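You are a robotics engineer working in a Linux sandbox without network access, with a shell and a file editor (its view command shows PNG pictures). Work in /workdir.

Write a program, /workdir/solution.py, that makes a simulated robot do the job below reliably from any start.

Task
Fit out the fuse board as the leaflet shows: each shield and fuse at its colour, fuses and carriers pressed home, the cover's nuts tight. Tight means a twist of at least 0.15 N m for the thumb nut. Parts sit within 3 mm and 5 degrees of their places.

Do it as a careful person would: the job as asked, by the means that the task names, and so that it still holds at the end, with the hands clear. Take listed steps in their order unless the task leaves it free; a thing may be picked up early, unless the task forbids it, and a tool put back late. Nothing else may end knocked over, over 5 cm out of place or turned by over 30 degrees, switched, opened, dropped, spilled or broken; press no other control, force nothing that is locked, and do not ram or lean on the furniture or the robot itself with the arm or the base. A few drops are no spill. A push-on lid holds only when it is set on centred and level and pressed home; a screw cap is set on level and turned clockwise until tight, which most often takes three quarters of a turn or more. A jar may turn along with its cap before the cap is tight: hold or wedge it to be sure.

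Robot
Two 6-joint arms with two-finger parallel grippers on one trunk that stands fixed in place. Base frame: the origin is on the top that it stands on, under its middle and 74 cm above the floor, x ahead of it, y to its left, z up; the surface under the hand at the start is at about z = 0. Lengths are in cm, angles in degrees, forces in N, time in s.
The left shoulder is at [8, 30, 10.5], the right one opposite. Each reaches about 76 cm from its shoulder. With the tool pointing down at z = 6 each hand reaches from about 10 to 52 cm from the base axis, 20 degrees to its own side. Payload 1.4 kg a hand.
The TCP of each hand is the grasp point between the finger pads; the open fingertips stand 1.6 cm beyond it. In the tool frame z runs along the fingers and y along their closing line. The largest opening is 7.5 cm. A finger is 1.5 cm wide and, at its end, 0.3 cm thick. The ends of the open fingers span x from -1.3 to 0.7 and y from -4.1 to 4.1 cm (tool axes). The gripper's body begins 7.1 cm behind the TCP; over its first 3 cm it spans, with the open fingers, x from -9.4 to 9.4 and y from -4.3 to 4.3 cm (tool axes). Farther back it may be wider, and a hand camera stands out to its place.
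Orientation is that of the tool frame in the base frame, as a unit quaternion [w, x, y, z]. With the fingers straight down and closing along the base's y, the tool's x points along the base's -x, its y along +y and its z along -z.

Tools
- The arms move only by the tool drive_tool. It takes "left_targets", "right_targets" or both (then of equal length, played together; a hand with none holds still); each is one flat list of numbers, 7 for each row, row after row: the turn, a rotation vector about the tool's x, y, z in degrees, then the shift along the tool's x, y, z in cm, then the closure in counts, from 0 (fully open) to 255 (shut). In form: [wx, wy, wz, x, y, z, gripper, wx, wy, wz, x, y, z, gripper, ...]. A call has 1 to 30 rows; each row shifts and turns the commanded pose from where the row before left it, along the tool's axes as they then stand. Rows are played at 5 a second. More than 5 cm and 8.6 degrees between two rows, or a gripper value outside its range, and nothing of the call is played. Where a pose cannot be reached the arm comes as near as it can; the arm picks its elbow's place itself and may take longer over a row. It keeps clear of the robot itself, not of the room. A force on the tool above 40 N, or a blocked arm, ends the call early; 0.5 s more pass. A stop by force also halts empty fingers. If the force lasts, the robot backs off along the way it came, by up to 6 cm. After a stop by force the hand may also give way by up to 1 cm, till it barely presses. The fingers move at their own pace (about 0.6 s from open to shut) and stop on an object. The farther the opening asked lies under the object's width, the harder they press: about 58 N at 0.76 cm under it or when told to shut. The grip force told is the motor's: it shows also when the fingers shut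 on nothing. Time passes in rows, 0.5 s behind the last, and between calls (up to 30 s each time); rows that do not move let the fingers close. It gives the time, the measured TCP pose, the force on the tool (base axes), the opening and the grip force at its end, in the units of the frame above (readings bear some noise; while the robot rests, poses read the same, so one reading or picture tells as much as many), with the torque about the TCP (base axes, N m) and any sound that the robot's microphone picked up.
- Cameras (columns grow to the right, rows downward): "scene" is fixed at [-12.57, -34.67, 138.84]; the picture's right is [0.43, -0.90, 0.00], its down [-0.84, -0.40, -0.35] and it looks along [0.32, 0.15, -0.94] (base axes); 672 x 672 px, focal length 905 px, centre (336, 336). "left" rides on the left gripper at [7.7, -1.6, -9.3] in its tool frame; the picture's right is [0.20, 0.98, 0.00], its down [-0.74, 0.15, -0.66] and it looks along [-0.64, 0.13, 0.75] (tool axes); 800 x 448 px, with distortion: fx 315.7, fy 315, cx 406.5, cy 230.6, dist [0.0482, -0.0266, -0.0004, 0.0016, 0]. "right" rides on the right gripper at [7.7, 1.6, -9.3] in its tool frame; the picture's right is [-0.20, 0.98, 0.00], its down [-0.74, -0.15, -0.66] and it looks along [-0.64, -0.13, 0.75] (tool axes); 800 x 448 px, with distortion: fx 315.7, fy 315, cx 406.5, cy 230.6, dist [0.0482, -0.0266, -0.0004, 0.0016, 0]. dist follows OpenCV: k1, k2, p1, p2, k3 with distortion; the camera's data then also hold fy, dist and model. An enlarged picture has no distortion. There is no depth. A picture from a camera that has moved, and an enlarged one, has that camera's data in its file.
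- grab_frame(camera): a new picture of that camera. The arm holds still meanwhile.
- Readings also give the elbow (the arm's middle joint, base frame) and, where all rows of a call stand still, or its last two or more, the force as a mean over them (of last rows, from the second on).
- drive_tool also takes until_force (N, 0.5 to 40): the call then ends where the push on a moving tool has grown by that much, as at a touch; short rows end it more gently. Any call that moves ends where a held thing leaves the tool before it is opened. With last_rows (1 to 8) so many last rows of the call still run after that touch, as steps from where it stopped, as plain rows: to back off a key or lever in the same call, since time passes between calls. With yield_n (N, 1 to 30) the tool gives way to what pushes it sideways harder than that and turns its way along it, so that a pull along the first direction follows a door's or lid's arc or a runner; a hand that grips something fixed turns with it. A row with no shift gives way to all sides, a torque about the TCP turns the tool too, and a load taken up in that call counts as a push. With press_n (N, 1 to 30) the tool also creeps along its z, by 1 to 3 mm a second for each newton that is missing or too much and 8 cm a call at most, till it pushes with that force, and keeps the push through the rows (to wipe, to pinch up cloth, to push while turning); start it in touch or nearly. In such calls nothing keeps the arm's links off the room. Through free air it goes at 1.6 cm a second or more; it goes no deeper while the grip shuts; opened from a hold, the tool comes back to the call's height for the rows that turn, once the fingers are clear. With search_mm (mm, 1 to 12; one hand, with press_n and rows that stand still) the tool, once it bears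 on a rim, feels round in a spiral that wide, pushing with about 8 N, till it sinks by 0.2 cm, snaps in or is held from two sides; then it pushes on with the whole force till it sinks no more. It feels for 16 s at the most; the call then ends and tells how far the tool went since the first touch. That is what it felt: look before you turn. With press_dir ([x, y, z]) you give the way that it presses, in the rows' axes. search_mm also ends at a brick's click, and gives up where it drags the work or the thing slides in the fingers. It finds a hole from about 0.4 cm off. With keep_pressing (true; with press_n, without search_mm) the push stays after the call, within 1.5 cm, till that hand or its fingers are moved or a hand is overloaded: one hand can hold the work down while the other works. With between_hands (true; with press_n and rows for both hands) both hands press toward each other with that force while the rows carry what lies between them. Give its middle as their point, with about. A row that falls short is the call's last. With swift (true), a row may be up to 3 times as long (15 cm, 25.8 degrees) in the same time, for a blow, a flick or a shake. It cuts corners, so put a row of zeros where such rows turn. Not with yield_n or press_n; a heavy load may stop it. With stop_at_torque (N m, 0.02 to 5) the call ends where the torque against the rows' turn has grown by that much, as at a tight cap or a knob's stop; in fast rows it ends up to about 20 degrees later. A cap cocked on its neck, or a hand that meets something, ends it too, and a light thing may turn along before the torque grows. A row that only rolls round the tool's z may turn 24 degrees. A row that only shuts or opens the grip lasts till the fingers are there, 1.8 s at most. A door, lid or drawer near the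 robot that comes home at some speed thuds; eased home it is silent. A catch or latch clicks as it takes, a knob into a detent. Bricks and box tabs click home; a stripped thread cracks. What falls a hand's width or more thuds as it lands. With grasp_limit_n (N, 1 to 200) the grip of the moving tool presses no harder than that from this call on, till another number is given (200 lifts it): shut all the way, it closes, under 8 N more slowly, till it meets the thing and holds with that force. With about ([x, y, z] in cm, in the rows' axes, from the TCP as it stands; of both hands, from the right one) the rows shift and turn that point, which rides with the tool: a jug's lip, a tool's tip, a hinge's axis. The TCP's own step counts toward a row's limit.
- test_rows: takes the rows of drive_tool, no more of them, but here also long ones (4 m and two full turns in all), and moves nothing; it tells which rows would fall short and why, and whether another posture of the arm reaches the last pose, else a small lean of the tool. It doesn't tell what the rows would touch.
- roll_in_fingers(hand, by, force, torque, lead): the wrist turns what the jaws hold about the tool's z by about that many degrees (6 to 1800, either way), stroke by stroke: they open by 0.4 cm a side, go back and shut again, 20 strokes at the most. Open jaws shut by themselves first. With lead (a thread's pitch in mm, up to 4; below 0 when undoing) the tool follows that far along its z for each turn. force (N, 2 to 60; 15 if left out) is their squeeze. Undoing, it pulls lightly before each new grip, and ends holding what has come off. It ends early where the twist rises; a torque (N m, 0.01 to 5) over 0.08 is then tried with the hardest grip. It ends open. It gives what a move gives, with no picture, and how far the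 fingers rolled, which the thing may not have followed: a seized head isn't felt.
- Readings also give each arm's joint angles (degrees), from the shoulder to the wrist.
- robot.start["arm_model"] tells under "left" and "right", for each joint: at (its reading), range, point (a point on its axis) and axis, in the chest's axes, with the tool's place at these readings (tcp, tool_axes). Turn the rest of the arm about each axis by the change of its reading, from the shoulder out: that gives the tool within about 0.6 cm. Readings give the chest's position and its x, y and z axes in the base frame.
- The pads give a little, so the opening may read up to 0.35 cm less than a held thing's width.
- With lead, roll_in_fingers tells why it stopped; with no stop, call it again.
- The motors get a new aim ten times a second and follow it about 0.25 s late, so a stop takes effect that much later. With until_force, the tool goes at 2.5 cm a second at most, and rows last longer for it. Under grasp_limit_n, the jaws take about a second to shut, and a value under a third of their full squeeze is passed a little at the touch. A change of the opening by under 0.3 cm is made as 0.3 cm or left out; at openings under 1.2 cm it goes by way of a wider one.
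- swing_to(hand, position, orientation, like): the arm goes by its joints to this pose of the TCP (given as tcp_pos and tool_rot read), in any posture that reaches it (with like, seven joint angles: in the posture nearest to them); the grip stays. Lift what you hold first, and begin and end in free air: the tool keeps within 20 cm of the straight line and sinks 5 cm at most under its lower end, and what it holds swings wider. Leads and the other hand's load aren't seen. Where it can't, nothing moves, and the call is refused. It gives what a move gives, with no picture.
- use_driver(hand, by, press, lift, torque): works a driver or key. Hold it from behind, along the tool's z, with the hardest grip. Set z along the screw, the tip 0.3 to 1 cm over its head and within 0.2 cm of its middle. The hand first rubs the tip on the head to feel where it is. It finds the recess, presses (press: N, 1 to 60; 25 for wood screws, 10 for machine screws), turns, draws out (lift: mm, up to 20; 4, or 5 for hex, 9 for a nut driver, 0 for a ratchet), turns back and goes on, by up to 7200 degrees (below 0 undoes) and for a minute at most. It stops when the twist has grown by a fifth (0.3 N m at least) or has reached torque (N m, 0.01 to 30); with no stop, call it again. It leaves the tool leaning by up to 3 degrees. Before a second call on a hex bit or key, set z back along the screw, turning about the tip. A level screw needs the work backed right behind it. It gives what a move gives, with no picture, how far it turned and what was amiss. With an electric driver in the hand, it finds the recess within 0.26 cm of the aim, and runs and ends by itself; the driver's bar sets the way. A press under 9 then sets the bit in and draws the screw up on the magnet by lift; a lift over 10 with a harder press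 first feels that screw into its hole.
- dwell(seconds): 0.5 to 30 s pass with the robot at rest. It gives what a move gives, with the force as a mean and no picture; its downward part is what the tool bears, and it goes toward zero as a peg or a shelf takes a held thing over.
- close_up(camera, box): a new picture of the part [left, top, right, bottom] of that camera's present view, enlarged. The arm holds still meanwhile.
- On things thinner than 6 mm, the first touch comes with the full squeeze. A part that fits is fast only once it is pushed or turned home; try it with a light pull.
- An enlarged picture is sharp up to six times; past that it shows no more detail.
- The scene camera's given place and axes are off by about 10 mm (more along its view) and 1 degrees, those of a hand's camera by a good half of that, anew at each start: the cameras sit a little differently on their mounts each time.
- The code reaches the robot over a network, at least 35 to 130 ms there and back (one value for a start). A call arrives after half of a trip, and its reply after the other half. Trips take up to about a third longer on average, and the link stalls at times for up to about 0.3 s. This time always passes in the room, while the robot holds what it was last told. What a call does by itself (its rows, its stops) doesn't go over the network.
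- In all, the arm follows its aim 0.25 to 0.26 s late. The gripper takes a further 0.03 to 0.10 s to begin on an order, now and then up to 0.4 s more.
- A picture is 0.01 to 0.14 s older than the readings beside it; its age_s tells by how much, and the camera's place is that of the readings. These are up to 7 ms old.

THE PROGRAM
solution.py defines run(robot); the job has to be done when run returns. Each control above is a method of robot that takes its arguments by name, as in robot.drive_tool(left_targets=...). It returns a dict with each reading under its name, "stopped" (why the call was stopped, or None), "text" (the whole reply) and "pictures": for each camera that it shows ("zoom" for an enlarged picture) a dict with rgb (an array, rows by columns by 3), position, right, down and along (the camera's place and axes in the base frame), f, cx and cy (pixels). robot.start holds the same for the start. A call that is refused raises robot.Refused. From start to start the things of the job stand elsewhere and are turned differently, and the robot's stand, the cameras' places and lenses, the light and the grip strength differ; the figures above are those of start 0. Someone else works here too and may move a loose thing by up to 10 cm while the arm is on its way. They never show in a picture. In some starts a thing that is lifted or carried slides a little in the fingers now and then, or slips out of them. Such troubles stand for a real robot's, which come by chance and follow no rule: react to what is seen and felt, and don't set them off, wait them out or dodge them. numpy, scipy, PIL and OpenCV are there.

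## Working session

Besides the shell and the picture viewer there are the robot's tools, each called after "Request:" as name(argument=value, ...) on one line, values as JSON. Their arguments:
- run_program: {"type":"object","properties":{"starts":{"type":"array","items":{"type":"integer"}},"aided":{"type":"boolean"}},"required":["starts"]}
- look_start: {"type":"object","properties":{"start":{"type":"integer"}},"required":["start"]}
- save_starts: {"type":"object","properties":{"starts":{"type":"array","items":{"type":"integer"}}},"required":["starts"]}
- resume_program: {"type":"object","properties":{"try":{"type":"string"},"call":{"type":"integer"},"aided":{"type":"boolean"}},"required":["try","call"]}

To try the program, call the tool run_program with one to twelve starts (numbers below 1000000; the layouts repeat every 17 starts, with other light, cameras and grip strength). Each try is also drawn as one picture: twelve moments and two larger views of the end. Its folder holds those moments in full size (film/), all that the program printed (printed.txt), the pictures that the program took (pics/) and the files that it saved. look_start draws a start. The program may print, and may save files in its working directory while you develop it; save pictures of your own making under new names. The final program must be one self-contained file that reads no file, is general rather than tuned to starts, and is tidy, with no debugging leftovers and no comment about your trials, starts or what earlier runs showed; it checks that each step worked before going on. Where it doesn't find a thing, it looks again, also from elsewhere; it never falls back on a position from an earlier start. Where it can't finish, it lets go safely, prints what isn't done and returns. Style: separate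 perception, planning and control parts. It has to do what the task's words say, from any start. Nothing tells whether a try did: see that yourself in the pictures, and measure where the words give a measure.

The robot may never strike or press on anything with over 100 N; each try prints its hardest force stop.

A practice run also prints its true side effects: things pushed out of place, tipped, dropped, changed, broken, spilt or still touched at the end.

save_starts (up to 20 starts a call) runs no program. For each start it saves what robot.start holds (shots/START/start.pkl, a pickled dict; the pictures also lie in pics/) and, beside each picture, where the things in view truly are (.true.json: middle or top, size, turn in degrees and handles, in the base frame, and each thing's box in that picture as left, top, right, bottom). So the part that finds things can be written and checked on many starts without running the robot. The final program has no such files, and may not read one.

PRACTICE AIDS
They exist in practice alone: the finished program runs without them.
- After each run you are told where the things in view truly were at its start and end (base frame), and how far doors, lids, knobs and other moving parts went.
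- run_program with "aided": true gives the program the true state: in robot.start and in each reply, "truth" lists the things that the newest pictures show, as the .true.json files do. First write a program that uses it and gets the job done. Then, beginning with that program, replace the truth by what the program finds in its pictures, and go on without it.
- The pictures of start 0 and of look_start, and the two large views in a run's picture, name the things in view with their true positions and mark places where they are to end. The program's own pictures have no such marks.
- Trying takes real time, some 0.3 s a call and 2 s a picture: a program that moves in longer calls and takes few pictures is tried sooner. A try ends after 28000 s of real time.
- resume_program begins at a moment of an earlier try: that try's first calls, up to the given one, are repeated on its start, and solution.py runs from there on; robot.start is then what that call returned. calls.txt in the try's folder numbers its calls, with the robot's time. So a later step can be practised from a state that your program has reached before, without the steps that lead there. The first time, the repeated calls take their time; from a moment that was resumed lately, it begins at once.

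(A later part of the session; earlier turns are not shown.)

```bash
cd /workdir && cat src/40_planning.py
```

```text
# ======================================================================================
# Planning
# ======================================================================================

# A place on the board: the thing's pose when it is home, and how far above that it is lined up.
Seat = namedtuple("Seat", "name kind home entry")
# The tool's pose in the thing's frame, the width between the pads, and how far askew the fingers come at it.
Grip = namedtuple("Grip", "pose width skew cost")
# An arm takes a thing with a grip and opening, and sets it down at a pose.
Move = namedtuple("Move", "arm grip opening goal cost")

TUCKED = np.array([0, -7.6, 89.4, 78.1, 90, 0])
PARKED = np.array([-80, -1.5, 97.5, 79, 90, 0])
TRAVEL_HEIGHT = 6.5
TRAVEL_ROOM = 1.8
LOOK_HEIGHT = 6.5
READY = 2.2
DIRECT_LIMIT = 9.0
FITTING_LEAN = {"shield": 45, "fuse": 10, "carrier": 25, "cover": 45, "nut": 0}
NEVER = math.inf


def swung(angle):
    """The parked posture, swung about the arm's foot; 0 is straight ahead and more is inward."""
    return np.r_[angle, PARKED[1:]]


def tucked(posture):
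    """The posture with the hand high and near, at the same bearing and roll."""
    return np.r_[posture[0], TUCKED[1:5], posture[5]]


def lookout(arm, azimuth, radius, yaw):
    """A posture high over the table from which the hand's camera looks outward, turned by yaw."""
    place = arm.kin.foot + turn(Z * azimuth) @ X * radius + Z * 17
    return arm.kin.solve(frame(place, tool_turn(azimuth + yaw, -6)))


def seats():
    """The places on the board, in the order in which the leaflet fills them."""
    slots = list(enumerate(COLOURS))
    return ([Seat(SHIELDS[k].name, SHIELDS[k], frame((slot_x(k), 0, BOARD_TOP + SHIELD_HALF[2])), 3.8) for k, _ in slots]
            + [Seat(kind.name, kind, frame((slot_x(k), 0, CLIP_FLOOR + kind.height)), mouth(kind) + 1.0)
               for k, kind in enumerate(FUSES)]
            + [Seat(colour + " carrier", CARRIER, frame((slot_x(k), 0, CARRIER_LEVEL)), 3.3) for k, colour in slots]
            + [Seat("cover", COVER, frame((0, 0, COVER_LEVEL)), 5.4)]
            + [Seat(side + " nut", NUT, frame((x, 0, NUT_LEVEL)), 1.9) for side, x in (("left", -STUD_X), ("right", STUD_X))])


def holds(kind):
    """Ways to take a thing: yaw of the closing line, width, the fingertips' level, and whether it suits the board."""
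    across, along, height = kind.half
    if kind is NUT:
        return [(yaw, 2 * across, -0.5, True) for yaw in range(0, 180, 20)]
    if kind is COVER:
        return [(0, 1.1, 1.2, False), (90, 4.93, 1.2, True)]
    if kind.family == "fuse":
        over_tabs = [(0, 2 * along, 0.25, False)] if height > 0.5 else []
        return [(0, 2 * along, -0.05, True), (90, 2 * across, max(0.02 - height, -0.35), False)] + over_tabs
    level = 0.1 if kind is CARRIER else -0.35
    return [(0, 2 * along, level, True), (90, 2 * across, level, False)]


def grip_pose(kind, rotation, level):
    """The tool's pose in a thing's frame at which the fingertips reach down to a level."""
    if kind.family == "fuse" and by_the_ends(rotation):    # its axis lies between the pads, toward their lower corners
        return frame(-rotation @ (np.clip(-rotation[2, 0], -0.4, 0.4), 0, FINGERTIP + level), rotation)
    lowest = (grid((-0.65, 0.71), [0], [FINGERTIP]) @ rotation.T)[:, 2].min()
    contact = 0 if kind.family == "fuse" else min(level + 0.6, (level + kind.half[2]) / 2)
    return frame(Z * contact + rotation[:, 2] * (level - lowest - contact) / rotation[2, 2], rotation)


@lru_cache(None)
def grips(kind, fitting):
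    """Grips to fit a thing with, or merely to fetch it."""
    found, fuse = [], kind.family == "fuse"
    for yaw, width, level, suits in (hold for hold in holds(kind) if hold[3] or not fitting):
        waist = fuse and yaw == 90
        steepest = FITTING_LEAN[kind.family] if fitting else 85 if waist else 45
        rolls = (0, -12, 12, -24, 24) if waist else [0]
        skews = [0] if fitting or kind is NUT else (0, -10, 10, -20, 20)
        for flip, pitch, roll in itertools.product((0, 180), range(-steepest, steepest + 1, 5), rolls):
            pose = grip_pose(kind, tool_turn(yaw + flip, 0, roll) @ turn(Y * pitch), level)
            found += [Grip(pose, width, skew, 0.08 * abs(roll) + 0.07 * abs(skew) + 0.5 * (not suits)) for skew in skews]
            if fuse and suits and not fitting and pitch == 0:    # with the fingers' front edges, beside something
                found.append(Grip(stepped(pose, (-0.55, 0, 0.1, 0, 0, 0)), width, 0, 1.0))
    return found


def lean_cost(pose, most=50):
    lean = 180 - slope(pose)
    return 0.02 * lean + 0.0008 * lean ** 2 if lean < min(most, 50) else NEVER


def taking_pose(pose, grip):
    return stepped(pose, (0, 0, 0, 0, 0, grip.skew)) @ grip.pose


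def nut_grip(place, yaw):
    """The tool's pose that has a nut at a place deep between the fingertips."""
    rotation = tool_turn(yaw)
    return frame(place + rotation @ (0.15, 0, 0.45 - FINGERTIP), rotation)


def by_the_ends(grip):
    return abs(grip[1, 1]) > 0.7


def squared(kind, hold):
    """A thing's pose in the tool frame, once the flat pads have turned it square to them."""
    rotation = hold[:3, :3]
    if kind is NUT:
        axis = rotation[:, 2]
        square = unit(axis * (1, 0, 1))
    else:
        axis = rotation[:, np.abs(rotation[1]).argmax()]
        square = Y * np.sign(axis[1])
    return frame(hold[:3, 3], Rotation.align_vectors(square, axis)[0].as_matrix() @ rotation)


def levelled(kind, grip):
    """The tool's pose in a thing's frame; a round fuse's frame is rolled so that the tool stands over it."""
    if kind.family != "fuse":
        return grip
    if by_the_ends(grip):
        roll = math.degrees(math.atan2(grip[0, 2], -grip[2, 2]))
    else:
        roll = math.degrees(math.atan(grip[2, 1] / grip[0, 1]))
    return frame(rotation=turn(Y * roll)) @ grip


def turnings(kind, pose):
    """The poses in which a thing looks the same as in the given one."""
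    return [stepped(pose, (0, 0, 0, 0, 0, yaw)) for yaw in range(0, 360, 10 if kind is NUT else 180)]


@lru_cache(None)
def skin(kind):
    """Points on a thing's outside."""
    points = grid(*(np.linspace(-half, half, 2 + int(half / 0.5)) for half in kind.half))
    return points[(np.abs(points) > kind.half - 1e-6).any(1)]


class Planner:
    """Chooses arms, grips, places to set things down and ways through the air."""

    def __init__(self, world, arms):
        self.world, self.arms = world, arms
        self.avoided = []

    def hard_bodies(self):
        return self.world.fixtures() + POLE + [body for arm in self.arms for body in arm.kin.stand()]

    def soft_bodies(self, but=None):
        """The loose things without one of them; the rest in detail if that one lies on it or leans on it."""
        bodies = []
        for thing in self.world.known():
            if thing.kind is REST and but is not None and clearance(but.place[None], thing.bodies()) < 2:
                bodies += REST.shape.bodies(thing.pose)
                for place in carry(thing.pose, CRADLES):
                    inside = but.kind.family == "fuse" and norm((place - but.place)[:2]) < 0.6
                    size, pose = (but.kind.half[:2], but.pose) if inside else ((0.68, 1.4), frame(place, thing.pose[:3, :3]))
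                    bodies += [solid.at(pose) for solid in cradle(*size)]
            elif thing is not but:
                bodies += thing.bodies()
        return bodies

    @staticmethod
    def reach_cost(arm, *poses):
        cost, joints = 0, None
        for pose in poses:
            joints = arm.kin.solve(pose, joints)
            margin = arm.kin.margin(joints)
            if margin < 4:
                return NEVER
            cost = max(cost, 0.012 * max(0, 16 - margin) ** 2)
        return cost

    @staticmethod
    def room_cost(arm, pose, openings, hard, soft):
        """How awkward it is for the hand to come down to a pose, and to be there at some openings."""
        fingers = carry(pose, np.vstack([finger_points(round(opening, 1)) for opening in openings]))
        body, fingers = carry(pose, arm.body), np.vstack([fingers, fingers[::3] + Z * 0.8, fingers[1::3] + Z * 1.8])
        room = min(body[:, 2].min() - 0.6, clearance(body, hard + soft) - 0.4, clearance(fingers, hard))
        if room < 0.15:
            return NEVER
        gap = clearance(fingers, soft, 1.0)
        return 2 * max(0, 1.2 - room) + 8 * max(0, 0.5 - gap) + 20 * max(0, -gap)

    def robot_near(self, points, distance):
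        return [body for body in POLE + [arm.kin.stand()[1] for arm in self.arms]
                if clearance(points, [body], distance + 1) < distance]

    def avoid(self, arm, pose, angle):
        """Rules out the tool's poses that are within an angle of one that didn't work."""
        self.avoided.append((arm, pose, angle))

    def permitted(self, arm, pose):
        """Whether the hand may come down to a pose, with some room to spare, for all that the robot is near."""
        if any(arm is other and close(pose, failed, 0.12 * angle, angle) for other, failed, angle in self.avoided):
            return False
        near = self.robot_near(carry(pose, arm.points()), 8)
        if not near:
            return True
        if not all(other.parked for other in self.arms if other is not arm):
            return False
        closer = [shifted(pose, unit((body.middle - pose[:3, 3]) * (1, 1, 0)) * 0.5 - Z * 0.3) for body in near]
        path = [self.backed_off(arm, pose, LOOK_HEIGHT)] + [arm.kin.solve(each) for each in [raised(pose, READY)] + closer]
        if all(posture is not None for posture in path) and arm.may_go(path):
            return True
        self.avoid(arm, pose, 7)
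        return False

    def takes(self, arm, thing, grip, hard, soft):
        """The cost of taking a thing with a grip, and the opening to come at it with."""
        pose = taking_pose(thing.pose, grip)
        cost = self.reach_cost(arm, pose, raised(pose, READY))
        if cost == NEVER:
            return NEVER, WIDEST
        needed = grip.width / math.cos(math.radians(grip.skew)) + 0.03 * abs(grip.skew)
        options = [(min(needed + play, WIDEST), extra) for play, extra in ((1.6, 0), (1.0, 0.4), (0.6, 1.2))]
        return min((cost + extra + self.room_cost(arm, pose, (opening, grip.width), hard, soft), opening)
                   for opening, extra in options)

    def seating(self, arm, seat, grip, width, hard):
        """The cost of bringing a thing home that is held with the tool at grip, and its pose there."""
        options = []
        if seat.kind.family in ("shield", "fuse", "carrier") and not by_the_ends(grip):
            return NEVER, None
        for home in turnings(seat.kind, self.world.board @ seat.home):
            pose = home @ levelled(seat.kind, grip)
            strokes = [stepped(pose, (0, 0, 0, 0, 0, yaw)) for yaw in (-25, 25) if seat.kind is NUT]
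            cost = lean_cost(pose, FITTING_LEAN[seat.kind.family] + 12)
            cost += self.reach_cost(arm, pose, raised(pose, seat.entry + 0.3), *strokes)
            if cost < NEVER and seat.kind.family not in ("fuse", "nut"):
                cost += 0.3 * self.room_cost(arm, raised(pose, 0.8), [width + 0.6], hard, [])
            options.append((cost, home))
        return min(options, key=lambda option: option[0])

    def moves(self, thing, seat, limit):
        """Moves that take a thing straight to a seat or, without one, merely take it; the cheapest first."""
        hard, soft, waiting = self.hard_bodies(), self.soft_bodies(thing), []
        ranked = [(grip.cost + lean_cost(thing.pose @ grip.pose), grip) for grip in grips(thing.kind, bool(seat))]
        for least, grip in sorted((pair for pair in ranked if pair[0] < limit), key=lambda pair: pair[0]):
            while waiting and waiting[0].cost <= least:
                yield waiting.pop(0)
            for arm in (arm for arm in self.arms if norm(thing.place - arm.kin.foot) < 70):
                cost, opening = self.takes(arm, thing, grip, hard, soft)
                wanted = seat and least + cost < limit
                onward, home = self.seating(arm, seat, grip.pose, grip.width, hard) if wanted else (0, None)
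                if least + cost + onward < limit:
                    bisect.insort(waiting, Move(arm, grip, opening, home, least + cost + onward), key=lambda move: move.cost)
        yield from waiting

    def choose(self, things, seat):
        """The thing to take next, and how: straight to its seat if that can be done, else to lay it elsewhere."""
        for goal, limit in ([(seat, DIRECT_LIMIT)] if seat else []) + [(None, 30)]:
            best = None
            for thing in (thing for thing in things if goal is None or thing.on_table or thing.kind.family != "fuse"):
                doubt = 12 * max(0, 0.8 - thing.score)
                for move in self.moves(thing, goal, limit - doubt):
                    if self.permitted(move.arm, taking_pose(thing.pose, move.grip)):
                        best, limit = (thing, move), move.cost + doubt
                        break
            if best:
                return best
        self.avoided.clear()
        for thing in things:
            thing.score = min(thing.score, 0.2)
        raise Setback("no hand can take the %s" % things[0].kind.name)

    def still_good(self, thing, move):
        """Whether a move is about as good as it was, now that more is known."""
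        cost = self.takes(move.arm, thing, move.grip, self.hard_bodies(), self.soft_bodies(thing))[0]
        pose = taking_pose(thing.pose, move.grip)
        return cost + lean_cost(pose) < min(move.cost, 4) + 1 and self.permitted(move.arm, pose)

    def free_spots(self, thing):
        """Bare places on the table, the roomiest and handiest first."""
        bodies = self.hard_bodies() + [body for other in self.world.known() if other is not thing for body in other.bodies()]
        span = [other.place[1] for other in self.world.things if other.score > 0] + [-30, 30]
        spots = grid(np.arange(12, 47, 2.0), np.arange(min(span), max(span), 2.0), [0.4])
        room = np.min([body.depths(spots) for body in bodies], axis=0) - thing.kind.half[:2].max()
        robot = np.min([body.depths(spots) for body in self.robot_near(spots, 99)], axis=0)
        costs = 0.25 * np.maximum(0, 4 - room) ** 2 + 0.08 * np.maximum(0, 14 - robot) ** 2
        return spots[room > 0.8], costs[room > 0.8]

    def setting_down(self, arm, thing, grip, width, seat):
        """The cost and pose of the best place to lay a held thing so that it can be taken to its seat from there."""
        spots, costs = self.free_spots(thing)
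        placer = min(self.arms, key=lambda each: norm(carry(self.world.board, seat.home[:3, 3]) - each.kin.foot))
        for each in (arm, placer):
            costs = costs + 0.012 * (np.linalg.norm(spots - each.kin.foot, axis=1) - 28) ** 2
        hard, soft, best, chosen = self.hard_bodies(), self.soft_bodies(thing), (NEVER, None), []
        grip = levelled(thing.kind, grip)
        for spot, spot_cost in sorted(zip(spots, costs), key=lambda pair: pair[1]):
            if spot_cost > best[0] - 1.5 or len(chosen) > (5 if best[1] is not None else 30):
                break
            if all(norm(spot - other) > 3.5 for other in chosen):
                chosen.append(spot)
                options = []
                for yaw in range(0, 360, 20):
                    pose = upright((*spot[:2], thing.kind.height), yaw)
                    tilted = [pose @ frame(rotation=turn(turn_of(thing.tilt) * share)) for share in (0, 0.25, 0.5, 1)]
                    pose = next((each for each in tilted if lean_cost(each @ grip) < NEVER), tilted[-1])
                    cost = spot_cost + self.reach_cost(arm, pose @ grip, raised(pose @ grip, 3))
                    if cost < best[0]:
                        options.append((cost + self.room_cost(arm, pose @ grip, [width + 0.8], hard, soft), pose))
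                for cost, pose in sorted(options, key=lambda option: option[0]):
                    if cost < best[0] and self.permitted(arm, pose @ grip):
                        laid = thing.moved_to(upright(pose[:3, 3], bearing(pose[:3, 0])))
                        onward = next(self.moves(laid, seat, min(DIRECT_LIMIT, best[0] - cost)), None)
                        best = (cost + onward.cost, pose) if onward else best
        return best

    def pressing(self, arm, top, yaw):
        """The tool's pose with the shut fingertips on a point, turned from yaw as far as the studs make it."""
        poses = [frame(top + Z * FINGERTIP, tool_turn(yaw + angle)) for angle in (0, 15, -15, 30, -30)]
        poses = [pose for pose in poses if self.reach_cost(arm, pose) < NEVER] or poses[:1]
        upper = finger_points(0.0)[finger_points(0.0)[:, 2] < 0]
        return max(poses, key=lambda pose: clearance(carry(raised(pose, -0.5), upper), self.world.fixtures(), 0.55))

    @staticmethod
    def stroke(arm, nut):
        """The tool's poses at both ends of the longest handy clockwise turn of a nut from where the hand is."""
        yaw, room = bearing(arm.tool[:3, 1]) - 90, []
        for way in (1, -1):
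            margins = (arm.kin.margin(arm.kin.solve(nut_grip(nut, yaw + way * angle))) for angle in range(5, 125, 5))
            room.append(5 * len(list(itertools.takewhile(lambda margin: margin > 4, margins))))
        back = min(room[0], max(60, 120 - room[1]))
        return nut_grip(nut, yaw + back), nut_grip(nut, yaw - min(room[1], 120 - back))

    @staticmethod
    def backed_off(arm, pose, distance):
        """The posture that is a distance above a pose, and farther in or out where the arm needs that."""
        inward = (arm.kin.foot - pose[:3, 3]) * (1, 1, 0)
        pose = shifted(pose, -unit(inward) * distance * 0.3 * (norm(inward) < 18))
        inward = unit(inward)
        for lean, back in ((0, 0), (0, 0.4), (1, 0), (1, 0.4), (2, 0), (2, 0.4), (1, 0.9), (2, 0.9), (3, 0.9), (2, 1.5)):
            rotation = turn(np.cross(Z, inward) * lean * distance) @ pose[:3, :3]
            posture = arm.kin.solve(frame(pose[:3, 3] + (Z + inward * back) * distance, rotation))
            if arm.kin.margin(posture) > 4:
                return posture
        return None

    def ways_out(self, arm, posture):
        """Ever longer lists of postures that lead from a posture up into free air."""
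        ways, pose = [[posture]], arm.kin.pose(posture)
        for distance in (2.5, 6, 11):
            higher = self.backed_off(arm, pose, distance)
            if higher is not None:
                ways.append(ways[-1] + [higher])
        return ways + [ways[-1] + [tucked(posture)]]

    def route(self, arm, goal):
        """Postures that lead to a goal, well clear of everything except where it begins and ends."""
        points, bodies = arm.points(), self.hard_bodies() + self.soft_bodies()
        bodies += [body for other in self.arms if other is not arm for body in other.kin.links(other.posture) + other.blocks()]

        def measure(posture):
            pose = arm.kin.pose(posture)
            placed = carry(pose, points)
            return pose[:3, 3], placed[:, 2].min(), clearance(placed, bodies)

        ends = [measure(arm.posture), measure(goal)]

        @lru_cache(None)
        def shortfall(first, second):
            worst = 0
            for posture in np.linspace(first, second, 2 + int(np.abs(np.subtract(first, second)).max() / 2.5)):
                place, height, room = measure(posture)
                away = [(norm(place - end), end_height, end_room) for end, end_height, end_room in ends]
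                worst = max(worst, min([TRAVEL_HEIGHT] + [low - 0.3 + 0.45 * way for way, low, _ in away]) - height,
                            min([TRAVEL_ROOM] + [tight - 0.35 + 0.12 * way for way, _, tight in away]) - room)
                if worst > 0.8:
                    break
            return worst

        paths = [out + back[::-1] for out in self.ways_out(arm, arm.posture) for back in self.ways_out(arm, goal)]
        for allowed in (0, 0.2, 0.4, 0.8):
            for path in sorted(paths, key=len):
                if all(shortfall(tuple(first), tuple(second)) <= allowed for first, second in zip(path, path[1:])):
                    return path[1:]
        raise Setback("no clear way for the %s arm" % arm.side)
```

```bash
cd /workdir && cat src/24_kinematics.py src/32_calibration.py src/34_detect.py; cat dev/e_23.py; cat res.sh; cat dev/harness.py | head -120
```

```text
JOINTS = [0, 1, 3, 4, 5, 6]
STIFFNESS = np.radians([80, 80, 80, 10, 10, 10])    # N m for each degree that a joint trails its aim


class Kinematics:
    """The nominal chain of one arm, as robot.start tells it."""

    def __init__(self, start, side):
        model, chest = start["arm_model"][side], np.array(start["chest position"])
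        self.home = np.array(model["at"])[JOINTS]
        self.limits = np.array(model["range"])[JOINTS]
        self.points = np.array(model["point"])[JOINTS] + chest
        self.axes = unit(np.array(model["axis"])[JOINTS])
        self.tool = frame(np.array(model["tcp"]) + chest, squared_up(np.array(model["tool_axes"]).T))
        self.foot = self.points[0] * (1, 1, 0)

    def chain(self, joints):
        """The tool's pose, and a point on and the direction of each joint's axis."""
        rotation, shift, points, axes = np.eye(3), np.zeros(3), [], []
        for point, axis, angle in zip(self.points, self.axes, joints - self.home):
            points.append(rotation @ point + shift)
            axes.append(rotation @ axis)
            rotation = rotation @ turn(axis * angle)
            shift = points[-1] - rotation @ point
        return frame(shift, rotation) @ self.tool, np.array(points), np.array(axes)

    def pose(self, joints):
        return self.chain(joints)[0]

    def jacobian(self, joints, point=None):
        """The tool's pose, and how a point that rides on it shifts and turns with each joint."""
        pose, points, axes = self.chain(joints)
        lever = (pose[:3, 3] if point is None else point) - points
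        return pose, np.vstack([np.radians(np.cross(axes, lever)).T, axes.T])

    def solve(self, pose, joints=None):
        """The joint angles for a pose, whatever their limits; None where the arm is too short."""
        if joints is None:
            azimuth = bearing(carry(pose, (-4.4, 0, -16.5)) - self.foot)
            roll = wrap(bearing(pose[:3, 1]) - 90 - azimuth)
            joints = np.array([azimuth * self.axes[0, 2], 25, 85, 70, 90, roll * self.axes[5, 2]])
        for _ in range(16):
            now, jacobian = self.jacobian(joints)
            turning = np.degrees(cv2.Rodrigues(pose[:3, :3] @ now[:3, :3].T)[0].ravel())
            error = np.r_[pose[:3, 3] - now[:3, 3], turning]
            if np.abs(error).max() < 2e-3:
                return joints
            step = np.linalg.solve(jacobian.T @ jacobian + 1e-5 * np.eye(6), jacobian.T @ error)
            joints = joints + step * min(1, 30 / np.abs(step).max())
        return None

    def margin(self, joints):
        """Degrees to the nearest joint limit, counting a stretched elbow as one."""
        if joints is None:
            return -90.0
        return min((joints - self.limits[:, 0]).min(), (self.limits[:, 1] - joints).min(), joints[2] - 22)

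    def loads(self, joints):
        """The arm's own weight as a torque on each joint, in rough units."""
        pose, points, axes = self.chain(joints)
        masses = [((points[1] + points[2]) / 2, 1.0, 1), ((points[2] + points[3]) / 2, 1.0, 2),
                  (points[4], 0.5, 3), ((points[5] + pose[:3, 3]) / 2, 0.7, 5)]
        loads = np.zeros(6)
        for place, mass, last in masses:
            loads[:last + 1] += mass * dot(np.cross(place - points, -Z), axes)[:last + 1] / 30
        return loads

    def stand(self):
        """The arm's foot plate and column."""
        return [Solid.box(self.foot - (3.8, 10.3, 0), self.foot + (3.8, 10.3, 0.4)),
                Solid.rod(self.foot, self.foot + Z * 14, 4.6)]

    def links(self, joints):
        """Bodies round the upper arm, the forearm and the wrist."""
        points = self.chain(joints)[1]
        ends = [(points[1], points[2], 4.6), (points[2], points[3], 5.5), (points[3], points[5], 6.0)]
        return [Solid.rod(start - unit(end - start) * 3, end + unit(end - start) * 4, size) for start, end, size in ends]


# The robot's mast as it shows, leaning back, and the room over its foot that the hands keep out of.
MAST = [Solid.rod((0, 0, 0), (0, 0, 12), 6.0), Solid.rod((0, 0, 8), (-16, 0, 60), 3.0)]
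POLE = [MAST[0], Solid.rod((0, 0, 0), (0, 0, 60), 3.2)]

def camera_doubt(camera, pose, size):
    """The covariance of where a thing seems to be, seen by a camera whose mount is off by about size."""
    between = inverse(pose) @ camera
    rotation, place = between[:3, :3], between[:3, 3]
    effect = np.block([[rotation, np.radians(np.cross(place, rotation.T).T)], [np.zeros((3, 3)), rotation]])
    return effect @ spread_of(0.7, 0.7, 1.6, 0.8, 0.8, 0.8) @ effect.T * size ** 2


def find_mount(shots, nominal):
    """A hand camera's true pose in the tool frame, from (view, opening) pairs that show the fingers."""
    first, opening = shots[0]
    for view, _ in shots:
        view.pose, view.blocks = np.eye(4), []
    tool = inverse(nominal)
    spread = camera_doubt(np.eye(4), tool, 0.6)
    starts = [shifted(tool, Z * depth) for depth in np.arange(-2.4, 2.5, 0.4)]
    start = locate([first], finger_shape(opening), starts, 1.6, spread, tries=3, grain=0.1).pose
    scores = []
    for view, opening in shots:
        tool, spread, score = fit([view], finger_shape(opening), tool, spread, 0.12, start=start)
        start = tool
        scores.append(score)
    return inverse(tool), min(scores)


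class Calibration:
    """How far the arms' true joint angles lie from their readings, and where the board stands.

    Each joint has an offset, gives way under the arm's weight and trails by its play when it moves.
    A Kalman filter learns these from things that are seen to lie flat and from the board.
    """

    SLOTS = {"left": slice(0, 18), "right": slice(18, 36)}

    def __init__(self):
        mean = [0, 0, 0, 0, 0, 0] + [0, 0.3, 0.5, 1.8, 0, 0] + [0.15, 0.05, 0.05, 0.05, 0.05, 0.05]
        deviation = [1, 1, 1.2, 2.5, 2, 2] + [0, 0.5, 0.7, 1.5, 1.2, 0] + [0.05] * 6
        self.state = np.array(mean * 2 + [0, 0, 0], float)
        self.spread = spread_of(*deviation * 2, 4, 4, 6)
        self.board_known = False

    @property
    def board(self):
        return upright((*self.state[36:38], 0), self.state[38])

    def set_board(self, pose):
        self.state[36:] = *pose[:2, 3], bearing(pose[:3, 0])
        self.board_known = True

    @staticmethod
    def terms(kin, joints, heading):
        return np.hstack([np.eye(6), np.diag(kin.loads(joints)), -np.diag(heading)])

    def bend(self, side, kin, joints, heading):
        return self.terms(kin, joints, heading) @ self.state[self.SLOTS[side]]

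    def learn(self, side, kin, joints, heading, seen, height=None):
        """Takes in a fit of the board or, with a height, of a thing that lies flat at that height."""
        place, rotation = seen.pose[:3, 3], seen.pose[:3, :3]
        rates = np.zeros((6, len(self.state)))
        jacobian = kin.jacobian(joints + self.bend(side, kin, joints, heading), place)[1]
        rates[:, self.SLOTS[side]] = jacobian @ self.terms(kin, joints, heading)
        if height is None:
            rates[[0, 1, 5], [36, 37, 38]] = -1
            error, rows = np.r_[place - self.board[:3, 3], turn_of(rotation @ self.board[:3, :3].T)], slice(6)
        else:
            up = rotation[:, 2] * np.sign(rotation[2, 2])
            error, rows = np.r_[0, 0, place[2] - height, np.degrees(np.cross(Z, up))], slice(2, 5)
        axes = np.kron(np.eye(2), rotation)
        noise = 4 * axes @ seen.spread @ axes.T + spread_of(0.06, 0.06, 0.08, 0.2, 0.2, 0.2)
        rates, error, noise = rates[rows], error[rows], noise[rows, rows]
        drift = np.zeros(len(self.state))
        drift[self.SLOTS[side]][:6] = 0.03 ** 2
        spread = self.spread + np.diag(drift)
        surprise = np.linalg.inv(rates @ spread @ rates.T + noise)
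        if error @ surprise @ error > 60:
            return False
        gain = spread @ rates.T @ surprise
        self.state = self.state - gain @ error
        self.spread = spread - gain @ rates @ spread
        return True


CELL = 0.2
PLAN_HEIGHT = 0.9    # above what the things lie on
TABLE = ((0.0, 68.0), (-88.0, 88.0))
TABLE_REACH = 63    # how far the table goes on to either side of the board
ALIKE = {"white": ["cream"], "brass": ["cream", "wood"]}


def ramp(value, low, high):
    return np.clip((value - low) / (high - low), 0, 1)


def stitch(whole, tiles):
    """One sharp view from a whole picture and from enlargements of its parts, given row by row."""
    count, size = len(tiles), whole["rgb"].shape[0]
    part, rows = size // count, []
    for j, row in enumerate(tiles):
        rows.append([])
        for i, tile in enumerate(row):
            small = cv2.resize(tile["rgb"], (part, part), interpolation=cv2.INTER_AREA) + 1.0
            ratio = (whole["rgb"][j * part:(j + 1) * part, i * part:(i + 1) * part] + 1.0) / small
            rows[-1].append(tile["rgb"] * np.median(ratio, axis=(0, 1)).astype(np.float32))
    first = tiles[0][0]
    rgb = np.vstack([np.hstack(row) for row in rows])
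    return View(rgb, first["f"], (first["cx"], first["cy"]), camera_pose(first))


class Plan:
    """A view laid flat onto a level plane, with how much each cell of it shows of each colour."""

    def __init__(self, view, height, around=None, radius=None, board=None):
        self.view, self.height = view, height
        limits = np.array(TABLE)
        if around is not None:
            limits = np.clip(np.array(around)[:2, None] + (-radius, radius), limits[:, :1] - 8, limits[:, 1:])
        self.xs, self.ys = (np.arange(low, high + CELL, CELL) for low, high in limits)
        points = np.stack(np.broadcast_arrays(self.xs[:, None], self.ys[None, :], height), axis=-1)
        local = view.local(points)
        pixels = view.project(local)
        self.shown = (local[..., 2] > 2) & ((pixels > 0) & (pixels < view.size - 1)).all(-1)
        if board is not None:
            self.shown &= np.abs(self.ys - board[1, 3]) < TABLE_REACH
        log = view.sample(view.log, pixels)
        light, red, blue = log.mean(-1), log[..., 0] - log[..., 1], log[..., 2] - log[..., 1]
        grey = self.shown & (np.abs(red) < 0.22) & (np.abs(blue) < 0.25)
        if grey.sum() > 100:
            grey &= light > np.percentile(light[grey], 75) - 0.5
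            red, blue = red - np.median(red[grey]), blue - np.median(blue[grey])
            grey &= np.hypot(red, blue) < 0.08
        lighter = light - self.surroundings(light, grey)
        self.colours = {
            "white": ramp(lighter, 0.05, 0.2) * ramp(np.hypot(red, blue), 0.2, 0.12),
            "blue": ramp(blue - red, 0.35, 0.6),
            "red": ramp(red, 0.55, 0.8),
            "green": ramp(-red, 0.2, 0.4) * ramp(-blue, 0.0, 0.15),
            "cream": ramp(-blue, 0.07, 0.14) * ramp(-blue, 0.55, 0.45) * ramp(np.abs(red), 0.2, 0.13),
            "brass": ramp(-blue, 0.25, 0.55) * ramp(red, 0.55, 0.45) * ramp(red, -0.15, -0.05),
            "wood": ramp(-blue, 0.2, 0.35) * ramp(red, 0.1, 0.18) * ramp(red, 0.5, 0.4),
            "brown": ramp(red, 0.08, 0.2) * ramp(-lighter, 0.25, 0.5),
            "dark": ramp(-lighter, 0.2, 0.5) * ramp(red, 0.02, 0.1)}

    @staticmethod
    def surroundings(light, grey):
        """How light the bare table is round each cell."""
        weight = grey.astype(np.float32)
        mean = (light * weight).sum() / (weight.sum() + 1e-3)
        return (blur(light * weight, 3.0) + 0.02 * mean) / (blur(weight, 3.0) + 0.02)

    def should_show(self, thing, blocks):
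        """Whether a thing's place and all round it show clearly."""
        corners = thing.place + grid((-1, 1), (-1, 1), [0]) * (thing.kind.half.max() + 1.5)
        within = (corners[:, :2] > (self.xs[0], self.ys[0])).all() and (corners[:, :2] < (self.xs[-1], self.ys[-1])).all()
        sharp = abs(thing.place[2] - self.height) < 2 and self.view.scale(thing.place) > 11
        return within and sharp and self.view.shows(corners, blocks, 12).all()

    def spots(self, colour, size, least, most):
        """Places where a patch of the colour, about size cm across, stands out; the clearest first."""
        share = (self.colours[colour] * self.shown).astype(np.float32)
        response = blur(share, 0.35 * size) - blur(share, 0.9 * size)
        window = np.ones((2 * round(0.3 * size / CELL) + 1,) * 2, np.uint8)
        rows, columns = np.nonzero((response == cv2.dilate(response, window)) & (response > least))
        order = np.argsort(-response[rows, columns])[:most]
        return np.c_[self.xs[rows[order]], self.ys[columns[order]], np.full(len(order), self.height)]


def blur(image, size):
    """A plan blurred over size cm."""
    shrink = max(1, int(size / CELL / 3))
    small = cv2.resize(image, None, fx=1 / shrink, fy=1 / shrink, interpolation=cv2.INTER_AREA)
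    small = cv2.GaussianBlur(small, (0, 0), size / CELL / shrink)
    return cv2.resize(small, image.shape[::-1], interpolation=cv2.INTER_CUBIC)


# How to seek each family: size of its patch of colour, least response, yaws to try, radius and grain of the scan,
# and the score that is enough.
Search = namedtuple("Search", "size least yaws radius grain enough")
SEARCHES = {
    "board": Search(16, 0.08, range(-135, -44, 5), 6.0, 0.35, 0.33),
    "rest": Search(8, 0.08, range(0, 180, 8), 4.0, 0.3, 0.55),
    "cover": Search(12, 0.025, range(0, 180, 5), 5.0, 0.25, 0.55),
    "carrier": Search(4, 0.1, range(0, 180, 12), 1.5, 0.18, 0.65),
    "shield": Search(4.5, 0.05, range(0, 180, 12), 1.5, 0.15, 0.62),
    "nut": Search(2.2, 0.1, [0], 0.8, 0.12, 0.4),
    "fuse": Search(1.6, 0.04, range(0, 180, 15), 0.5, 0.1, 0.58)}
ROUGHLY_FLAT = spread_of(1, 1, 1, 3, 3, 10)
ANY_SLOPE = spread_of(1, 1, 1.2, 15, 1, 15)


def lying_poses(kind, spot):
    return [upright(spot, yaw) for yaw in SEARCHES[kind.family].yaws]


def leaning_poses(spot):
    return [frame(spot, turn(Z * yaw) @ turn(X * tilt)) for tilt, step in ((28, 24), (55, 30), (88, 360)) for yaw in range(0, 360, step)]


def vetted(view, kind, found):
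    """A fuse's fit with its score cut where it may be something else: another's shiny cap, or a white shield's wall."""
    if kind.family == "fuse":
        front = unit(carry(inverse(found.pose), view.eye) * (1, 0, 1)) * kind.half[0]
        points = carry(found.pose, front + np.outer(np.linspace(-1, 1, 9), Y * (kind.half[1] - 0.62)))
        light = view.sample(view.log, view.pixels(points)[None])[0].mean(1)
        if np.median(np.abs(light - np.median(light))) > 0.1:
            return found._replace(score=0.6 * found.score)
        if kind.colour == "white" and found.pose[2, 3] > 1.0:
            return found._replace(score=0.88 * found.score)
    return found


def best_of(fits):
    return max(fits, key=lambda found: found.score, default=Fit(np.eye(4), None, 0.0))


def spot_kind(view, kind, poses, radius, blocks, tries, grain):
    """The best fit of a kind of thing within radius of some poses, whichever way the light makes it look."""
    spread = ANY_SLOPE if kind.family == "fuse" else ROUGHLY_FLAT
    return vetted(view, kind, best_of(locate([view], shape, poses, radius, spread, blocks, tries, grain) for shape in kind.looks))


def identify(view, kind, spot, level, blocks):
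    """The best fit of a kind of thing that lies near a spot, at about a level."""
    search, fuse = SEARCHES[kind.family], kind.family == "fuse"
    spot = spot * (1, 1, 0) if kind is BOARD else view.ground(view.pixels(spot), level + kind.height)
    found = spot_kind(view, kind, lying_poses(kind, spot), search.radius, blocks, 2, search.grain)
    if fuse and found.score < 0.75 and (kind.colour != "white" or view.scale(spot) > 18):
        poses = leaning_poses(spot + unit(view.eye - spot) * 0.6)
        found = best_of([found, spot_kind(view, kind, poses, search.radius, blocks, 3, search.grain)])
    return found


def detect(plan, kind, blocks, taken=(), expected=()):
    """Fits of a kind of thing wherever its colour shows in a plan or it is expected, the best first.

    Blocks are bodies that hide it; taken are bodies whose colour is already accounted for.
    """
    search, view, fits = SEARCHES[kind.family], plan.view, []
    spots = plan.spots(kind.colour, search.size, search.least, 200)
    for spot in [*spots[view.shows(spots, list(blocks) + list(taken))][:kind.count + 7], *expected]:
        if all(norm(spot[:2] - found.pose[:2, 3]) > kind.half[:2].min() for found in fits):
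            found = identify(view, kind, spot, plan.height - PLAN_HEIGHT, blocks)
            found = found._replace(score=found.score * ramp(view.share(kind.shape, found.pose, blocks), 0.1, 0.4))
            if found.score > search.enough:
                fits.append(found)
    fits.sort(key=lambda found: -found.score)
    return [found for k, found in enumerate(fits)
            if all(norm(found.pose[:2, 3] - other.pose[:2, 3]) > kind.half[:2].min() for other in fits[:k])]


def find_board(views, guess, doubt, blocks):
    """The board's fit in views from a hand, where the guess is about doubt cm off."""
    spread = spread_of(0.8, 0.8, 0.8, 2.5, 2.5, 2.5) * doubt ** 2
    found = fit(views, BOARD.shape, guess, spread, 0.3, blocks)
    if found.score < 0.55 or doubt > 1:
        poses = [stepped(guess, (0, 0, z * doubt, 0, 0, yaw * doubt)) for z in (-1, -0.5, 0, 0.5, 1) for yaw in (-1.5, 0, 1.5)]
        found = max(found, locate(views, BOARD.shape, poses, 2 * doubt, spread, blocks, 5, 0.25), key=lambda each: each.score)
    nudges = [sign * np.array(nudge) for sign in (-1, 1) for nudge in
              ((0.7, 0, 0, 0, 0, 0), (1.5, 0, 0, 0, 0, 0), (0, 0.6, 0, 0, 0, 0), (0, 0, 1.2, 0, 0, 0), (0, 0, 0, 0, 3, 0), (0, 0, 0, 0, 0, 3))]
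    return climb(views, BOARD.shape, found, nudges, spread, blocks, 0.82)


def sight_board(views):
    return best_of(found for view in views for found in detect(Plan(view, 3.5), BOARD, []))


def sight_leaflet(views, board):
    """The leaflet stands somewhere behind the board and faces the robot."""
    poses = [upright((58, board[1, 3] + aside, 0), yaw) for yaw in range(-120, -59, 4) for aside in (-20, 0, 20)]
    spread, blocks = spread_of(2, 2, 0.3, 1, 1, 4), BOARD.shape.bodies(board)
    return best_of(locate([view], LEAFLET.shape, poses, 13, spread, blocks, 4, 0.6) for view in views)

from e_res import *
import e_res
sol.ATTEMPTS=1
_f=Arm.follow
def follow(self,path,*a,**k):
    try: _f(self,path,*a,**k)
    finally: log('      go',self.kin.pose(path[-1])[:3,3],'off',step_between(self.kin.pose(path[-1]),self.tool),'aim-j',self.aim-self.joints,'j',self.joints.round(0),'F',self.force,'lag',self.lag[1],self.lag[-1])
Arm.follow=follow
def put(self,*a): raise SystemError
Job.bring=put
run=e_res.run
#!/bin/bash
# res.sh run:cp:count ...
python3 - "$@" <<'P'
import sys,json
L=[a.split(':') for a in sys.argv[1:]]
json.dump([('/workdir/runs/%s/cp_%s.pkl'%(r,c),int(n)) for r,c,n in L],open('/workdir/dev/res.json','w'))
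for r,c,n in L: print(r,[l.strip() for l in open('/workdir/runs/%s/log.txt'%r) if l.strip().endswith('checkpoint '+c)])
P
python3 build.py e_res
import sol, os, pickle, time, sys
from sol import *
np.set_printoptions(precision=2,suppress=True,linewidth=220)
S=dict(n=0,calls=0,truth=None,robot=None,last=None,pics=True)
LOG=open('log.txt','a')
def log(*a): print('[%d]'%S['calls'],*a,file=LOG,flush=True)
class Spy:
    def __init__(s,r): s.r=r; s.start=r.start; s.Refused=r.Refused
    def __getattr__(s,n):
        f=getattr(s.r,n)
        def g(**k):
            o=f(**k); S['calls']+=1; S['last']=o
            if o.get('truth') is not None: S['truth']=o['truth']
            if o.get('sound') or o.get('stopped'): log('   ..',n,'sound:',o.get('sound'),'stopped:',o.get('stopped'),o.get('left_ft_force'),o.get('right_ft_force'))
            elif any(w in o['text'] for w in('click','thud','crack','sound')): log('   ..',n,[l for l in o['text'].split('\n') if any(w in l for w in('click','thud','crack','sound'))])
            return o
        return g
FITS=[]
_fit=sol.fit
def fit_(views,shape,*a,**k):
    f=_fit(views,shape,*a,**k); FITS.append((views,shape,f,k.get('blocks',a[3] if len(a)>3 else ()),[v.pose for v in views])); return f
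sol.fit=fit_
def snap(tag,view,items=()):
    if not S['pics']: return
    os.makedirs('dbg',exist_ok=True); im=view.smooth.clip(0,255).astype(np.uint8)[...,::-1].copy()
    for shape,pose,blocks in items:
        for u in view.pixels(carry(pose,view.contour(shape,pose,blocks).points)): cv2.circle(im,tuple(u.round().astype(int).tolist()),1,(255,0,255),-1)
    cv2.putText(im,'%d %s'%(S['calls'],tag),(5,22),0,.7,(0,255,255),2); S['n']+=1
    cv2.imwrite('dbg/%04d_%02d_%s.jpg'%(S['calls'],S['n']%100,tag.split()[0]),im,[1,85])
def wrap_scout(name):
    f=getattr(Scout,name)
    def g(self,arm,*a,**k):
        FITS.clear()
        try: return f(self,arm,*a,**k)
        finally:
            if name=='thing': FITS[:]=[x for x in FITS if x[1] in a[0].kind.looks]
            if FITS:
                views,shape,b,blocks,poses=max([x for x in FITS if name=='board' or x[1] is not BOARD.shape] or FITS,key=lambda x:x[2].score)
                for v,p in zip(views,poses):
                    keep=v.pose; v.pose=p; snap('%s %.2f'%(name,b.score),v,[(shape,b.pose,blocks)]); v.pose=keep
                extra=''
                with open('fits.pkl','ab') as fh: pickle.dump((name,S['calls'],arm.side,next((k.name for k in LOOSE+[BOARD] if k.shape is shape),None),[(cv2.imencode('.png',v.raw)[1],v.focal,v.centre+.5,p,v.blocks) for v,p in zip(views,poses)],b,blocks,arm.tool,arm.opening),fh)
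                if name=='board': extra='off %s'%step_between(self.world.board,views[0].pose@inverse(poses[0])@b.pose)+' B %s'%self.world.calibration.state[36:]
                if name=='thing': extra='%s -> %s %.0f %.0f %.2f'%(a[0].kind.name,a[0].place,slope(a[0].pose),bearing(a[0].pose[:3,0]),a[0].score)
                if name=='held': extra='grip %s w %.2f'%(np.r_[inverse(arm.hold)[:3,3],turn_of(DOWN.T@inverse(arm.hold)[:3,:3])],arm.opening)
                log('  ',name,arm.side[0],'%.2f'%b.score,b.pose[:3,3],'slope %.1f'%slope(b.pose),'yaw %.1f'%bearing(b.pose[:3,0]),extra)
    setattr(Scout,name,g)
for n in('board','thing','held','seated'): wrap_scout(n)
def true(name,near=None):
    tt=[t for t in S['truth'] or [] if t['name']==name]
    if near is not None and tt: tt=[min(tt,key=lambda t:norm(np.array(t['centre'])-near))]
    return [(t['centre'],t.get('yaw',t.get('turn')),t.get('tilt'),t.get('foot_top_z')) for t in tt]
NAME=lambda k:{'shield':k.colour+' fuse shield','fuse':k.colour+' cartridge fuse','carrier':'fuse carrier','cover':'fuse cover','nut':'thumb nut','rest':'fuse rest'}[k.family]
def checkpoint(job,tag):
    keep=job.robot
    for o in (job,job.scout,*job.arms): o.robot=None
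    pickle.dump((job,S['calls'],keep.start,[LOOSE.index(t.kind) for t in job.world.things]),open('cp_%s.pkl'%tag,'wb'))
    for o in (job,job.scout,*job.arms): o.robot=keep
    log('checkpoint',tag)
def restore(path,robot):
    job,S['calls'],start,kinds=pickle.load(open(path,'rb')); r=Spy(robot); r.start=start
    for o in (job,job.scout,*job.arms): o.robot=r
    for t,k in zip(job.world.things,kinds): t.kind=LOOSE[k]
    for a in job.arms: a.__dict__.setdefault('askew',False)
    job.world.misses=[]
    return job

sol.ATTEMPTS=6
sol.print=lambda *a: log('!!',*a)
_obs=World.observe
def obs(self,view,*a,**k):
    before={t:(t.place.copy(),t.score) for t in self.things}; t0=time.time(); _obs(self,view,*a,**k)
    ch=['%s %s %.2f'%(t.kind.name,t.place.round(1).tolist(),t.score) for t in self.loose() if t not in before or norm(before[t][0]-t.place)>1 or abs(before[t][1]-t.score)>.3]
    snap('observe',view,[(t.kind.shape,t.pose,()) for t in self.known()]); log('   observe %.1fs'%(time.time()-t0),'; '.join(ch))
World.observe=obs
_choose=Planner.choose
def choose(self,*a):
    t,m=_choose(self,*a); log('   choose',t.kind.name,t.place,m.arm.side,'cost %.1f'%m.cost,'open %.1f'%m.opening,'skew',m.grip.skew,'lean %.0f'%(180-slope(t.pose@m.grip.pose)),'direct' if m.goal is not None else 'relay'); return t,m
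Planner.choose=choose

_vi=View.__init__
def vi(self,rgb,*a,**k): _vi(self,rgb,*a,**k); self.raw=rgb
View.__init__=vi

def wrap_arm(name):
    f=getattr(Arm,name)
    def g(self,*a,**k):
        o=f(self,*a,**k); log('   %s'%name,'' if o is None else '%.2f'%o,'z %.2f'%self.tool[2,3],'F',self.force,'w',self.opening); return o
    setattr(Arm,name,g)
for n in('lower','press','shut'): wrap_arm(n)
_follow=Arm.follow
def follow(self,path,pace=3.5,*a,**k):
    _follow(self,path,pace,*a,**k)
    if pace==0.07: log('      step',self.tool[:3,3],self.force)
Arm.follow=follow
_seated=Scout.seated
def seated(self,arm,thing,home):
    o=_seated(self,arm,thing,home); log('>> seated',thing.kind.name,o,true(NAME(thing.kind),carry(self.world.board,home[:3,3]))); return o
Scout.seated=seated
_tighten=Job.tighten
def tighten(self,arm,*a):
    t0=arm.twist; TW.clear(); o=_tighten(self,arm,*a); log('   tighten',t0,'->',TW,o); return o
Job.tighten=tighten

TW=[]
_glide=Arm.glide
def glide(self,*a,**k):
    try: return _glide(self,*a,**k)
    finally: TW.append(self.twist if self.closure==255 else '|'); del TW[:-80]
Arm.glide=glide
_screw=Job.screw_down
def screw(self,arm,place):
    TW.clear()
    try: return _screw(self,arm,place)
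    finally: pass
Job.screw_down=screw
_tg=Job.tighten
def tg(self,arm,*a):
    log('   strokes',[t for t in TW if t!='|']); return _tg(self,arm,*a)
Job.tighten=tg
```

```bash
cd /workdir && ls runs | tail -5; cut -c1-260 runs/061*/log.txt | tail -50; cat dev/e_res.py dev/e_full.py
```

```text
059_start110
059_start97
059_start98
060_start100
061_start100
[1130] == left nut
[1130]    choose nut [11.96 60.19  0.7 ] left cost 0.3 open 3.7 skew 0 lean 0 direct
[1131]       go [11.96 60.19  8.32] off [ 0.01  0.41 -0.38 -1.32  0.5   0.09] aim-j [-0.27  0.48 -0.56  0.66 -0.06 -0.19] j [-71.   8. 105.  65.  90. -89.] F [-0.7 -2.1 -0.5] lag [0.62 0.06 0.07 0.02 0.49 0.35] [0.03 0.68 0.85 0.99 0.01 0.05]
[1133]    observe 0.2s 
[1134]    thing l 0.95 [12.07 60.09  0.68] slope 0.9 yaw 2.5 nut -> [12.06 60.09  0.7 ] 0 3 0.95
[1135]       go [12.06 60.09  4.02] off [ 0.15  0.65 -0.35 -1.58  0.34 -0.23] aim-j [-0.17  0.29  0.54 -0.05 -0.42  0.25] j [-71.  11. 112.  55.  90. -89.] F [-0.2  0.1  0.9] lag [0.62 0.06 0.07 0.02 0.49 0.35] [0.03 0.68 0.85 0.99 0.01 0.05]
[1136]    thing l 0.94 [12.02 60.01  0.83] slope 1.5 yaw 2.7 nut -> [12.08 59.99  0.7 ] 0 3 0.94
[1137]       go [12.08 59.99  4.02] off [-0.17  0.3  -0.14 -0.38  0.16  0.29] aim-j [ 0.22  0.09  0.6   0.08 -0.19  0.14] j [-70.  11. 112.  56.  90. -89.] F [-0.9  0.3  1.8] lag [0.62 0.06 0.07 0.02 0.49 0.35] [0.03 0.68 0.85 0.99 0.01 0.05]
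[1138]    thing l 0.95 [11.97 59.97  0.8 ] slope 1.4 yaw 2.7 nut -> [12.03 59.95  0.7 ] 0 3 0.95
[1139]       go [12.03 59.95  4.02] off [-0.18  0.29 -0.16 -0.23  0.18  0.24] aim-j [-0.44 -0.96  0.75 -0.11 -0.2  -0.22] j [-70.  11. 112.  56.  90. -89.] F [ 0.7  0.2 -0.2] lag [0.62 0.06 0.07 0.02 0.49 0.35] [0.03 0.68 0.85 0.99 0.01 0.05]
[1140]    thing l 0.95 [11.97 59.98  0.81] slope 1.4 yaw 2.6 nut -> [12.03 59.96  0.7 ] 0 3 0.95
[1141]       go [12.03 59.95  4.02] off [-0.12  0.44 -0.13 -0.57  0.01  0.25] aim-j [-0.23 -0.97  0.72 -0.73 -0.04 -0.  ] j [-70.  11. 112.  56.  90. -89.] F [ 0.  -0.4 -0.9] lag [0.62 0.06 0.07 0.02 0.49 0.35] [0.03 0.68 0.85 0.99 0.01 0.05]
[1142]    thing l 0.94 [11.99 59.97  0.79] slope 1.4 yaw 2.9 nut -> [12.04 59.96  0.7 ] 0 3 0.94
[1143]       go [12.04 59.96  1.82] off [-0.05  0.32 -0.33 -0.68  0.05  0.1 ] aim-j [-0.15  0.3   0.57 -1.02 -0.12  0.3 ] j [-70.  12. 115.  51.  90. -89.] F [-0.2 -1.2  1.6] lag [0.62 0.06 0.07 0.02 0.49 0.35] [0.03 0.68 0.85 0.99 0.01 0.05]
[1144]       go [12.04 59.96  2.15] off [-0.02  0.   -0.06  0.01  0.13 -0.12] aim-j [-0.13 -0.67  0.18 -0.09 -0.14  0.09] j [-70.  12. 115.  52.  90. -89.] F [-0.2 -0.5 -0.7] lag [0.62 0.06 0.07 0.02 0.49 0.35] [0.03 0.68 0.85 0.99 0.01 0.05]
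[1145]    shut  z 2.45 F [-0.59 -1.24 -0.45] w 1.39
[1147]       go [12.03 59.96  4.02] off [-0.02  0.48 -0.2  -0.81  0.31 -0.03] aim-j [-0.28 -0.86 -0.23  0.4  -0.44 -0.26] j [-70.  11. 112.  56.  90. -89.] F [ 0.2  0.3 -1. ] lag [0.62 0.06 0.15 0.01 0.49 0.35] [0.1  0.67 0.85 0.99 0.1  0.05]
[1147] !! Trying again: the fingers didn't get hold of the nut
[1147] !! Stopped the left nut couldn't be fitted
[1148]       go [10.17 53.65 15.98] off [-0.36 -0.11 -0.31  0.17 -0.91  0.13] aim-j [-0.24 -0.67  0.    0.1   0.06  0.33] j [-80.  -1.  96.  78.  89.  -1.] F [1.3 0.7 1.2] lag [0.62 0.06 0.15 0.01 0.49 0.35] [0.1  0.67 0.85 0.99 0.1  0.05]
from harness import *
import json
_fill=Job.fill
def fill(self,seat):
    log('==',seat.name); _fill(self,seat); checkpoint(self,seat.name.replace(' ',''))
Job.fill=fill
def run(robot):
    for path,count in json.load(open('/workdir/dev/res.json')):
        job,calls,start,kinds=pickle.load(open(path,'rb'))
        if all(norm(np.array(robot.start[a.side+'_joint angles'])[JOINTS]-a.joints)<0.5 for a in job.arms): break
    else: raise Exception('no checkpoint')
    job=restore(path,robot)
    todo=[s for s in seats() if s.name not in job.world.filled][:count]
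    try:
        for seat in todo: job.fill(seat)
    except Setback as e: log('!! Stopped',e)
    job.stand_clear()
    L=open('log.txt').read().split('\n'); import builtins
    builtins.print([l for l in L if '!!' in l][-8:])
from harness import *
_fill=Job.fill
def fill(self,seat):
    log('==',seat.name,'t %.0f'%S['last'].get('clock',0)); _fill(self,seat); checkpoint(self,seat.name.replace(' ',''))
Job.fill=fill
_survey=Job.survey
def survey(self):
    _survey(self); log('   known',[(t.kind.name,t.place.round(1).tolist(),round(t.score,2)) for t in self.world.things]); checkpoint(self,'survey')
Job.survey=survey
def run(robot):
    t0=time.time(); sol.run(Spy(robot)); log('real %.0f'%(time.time()-t0))
    L=open('log.txt').read().split('\n'); import builtins
    builtins.print(len([l for l in L if 'Trying again' in l]),'setbacks;',[l for l in L if '!!' in l][-1])
```

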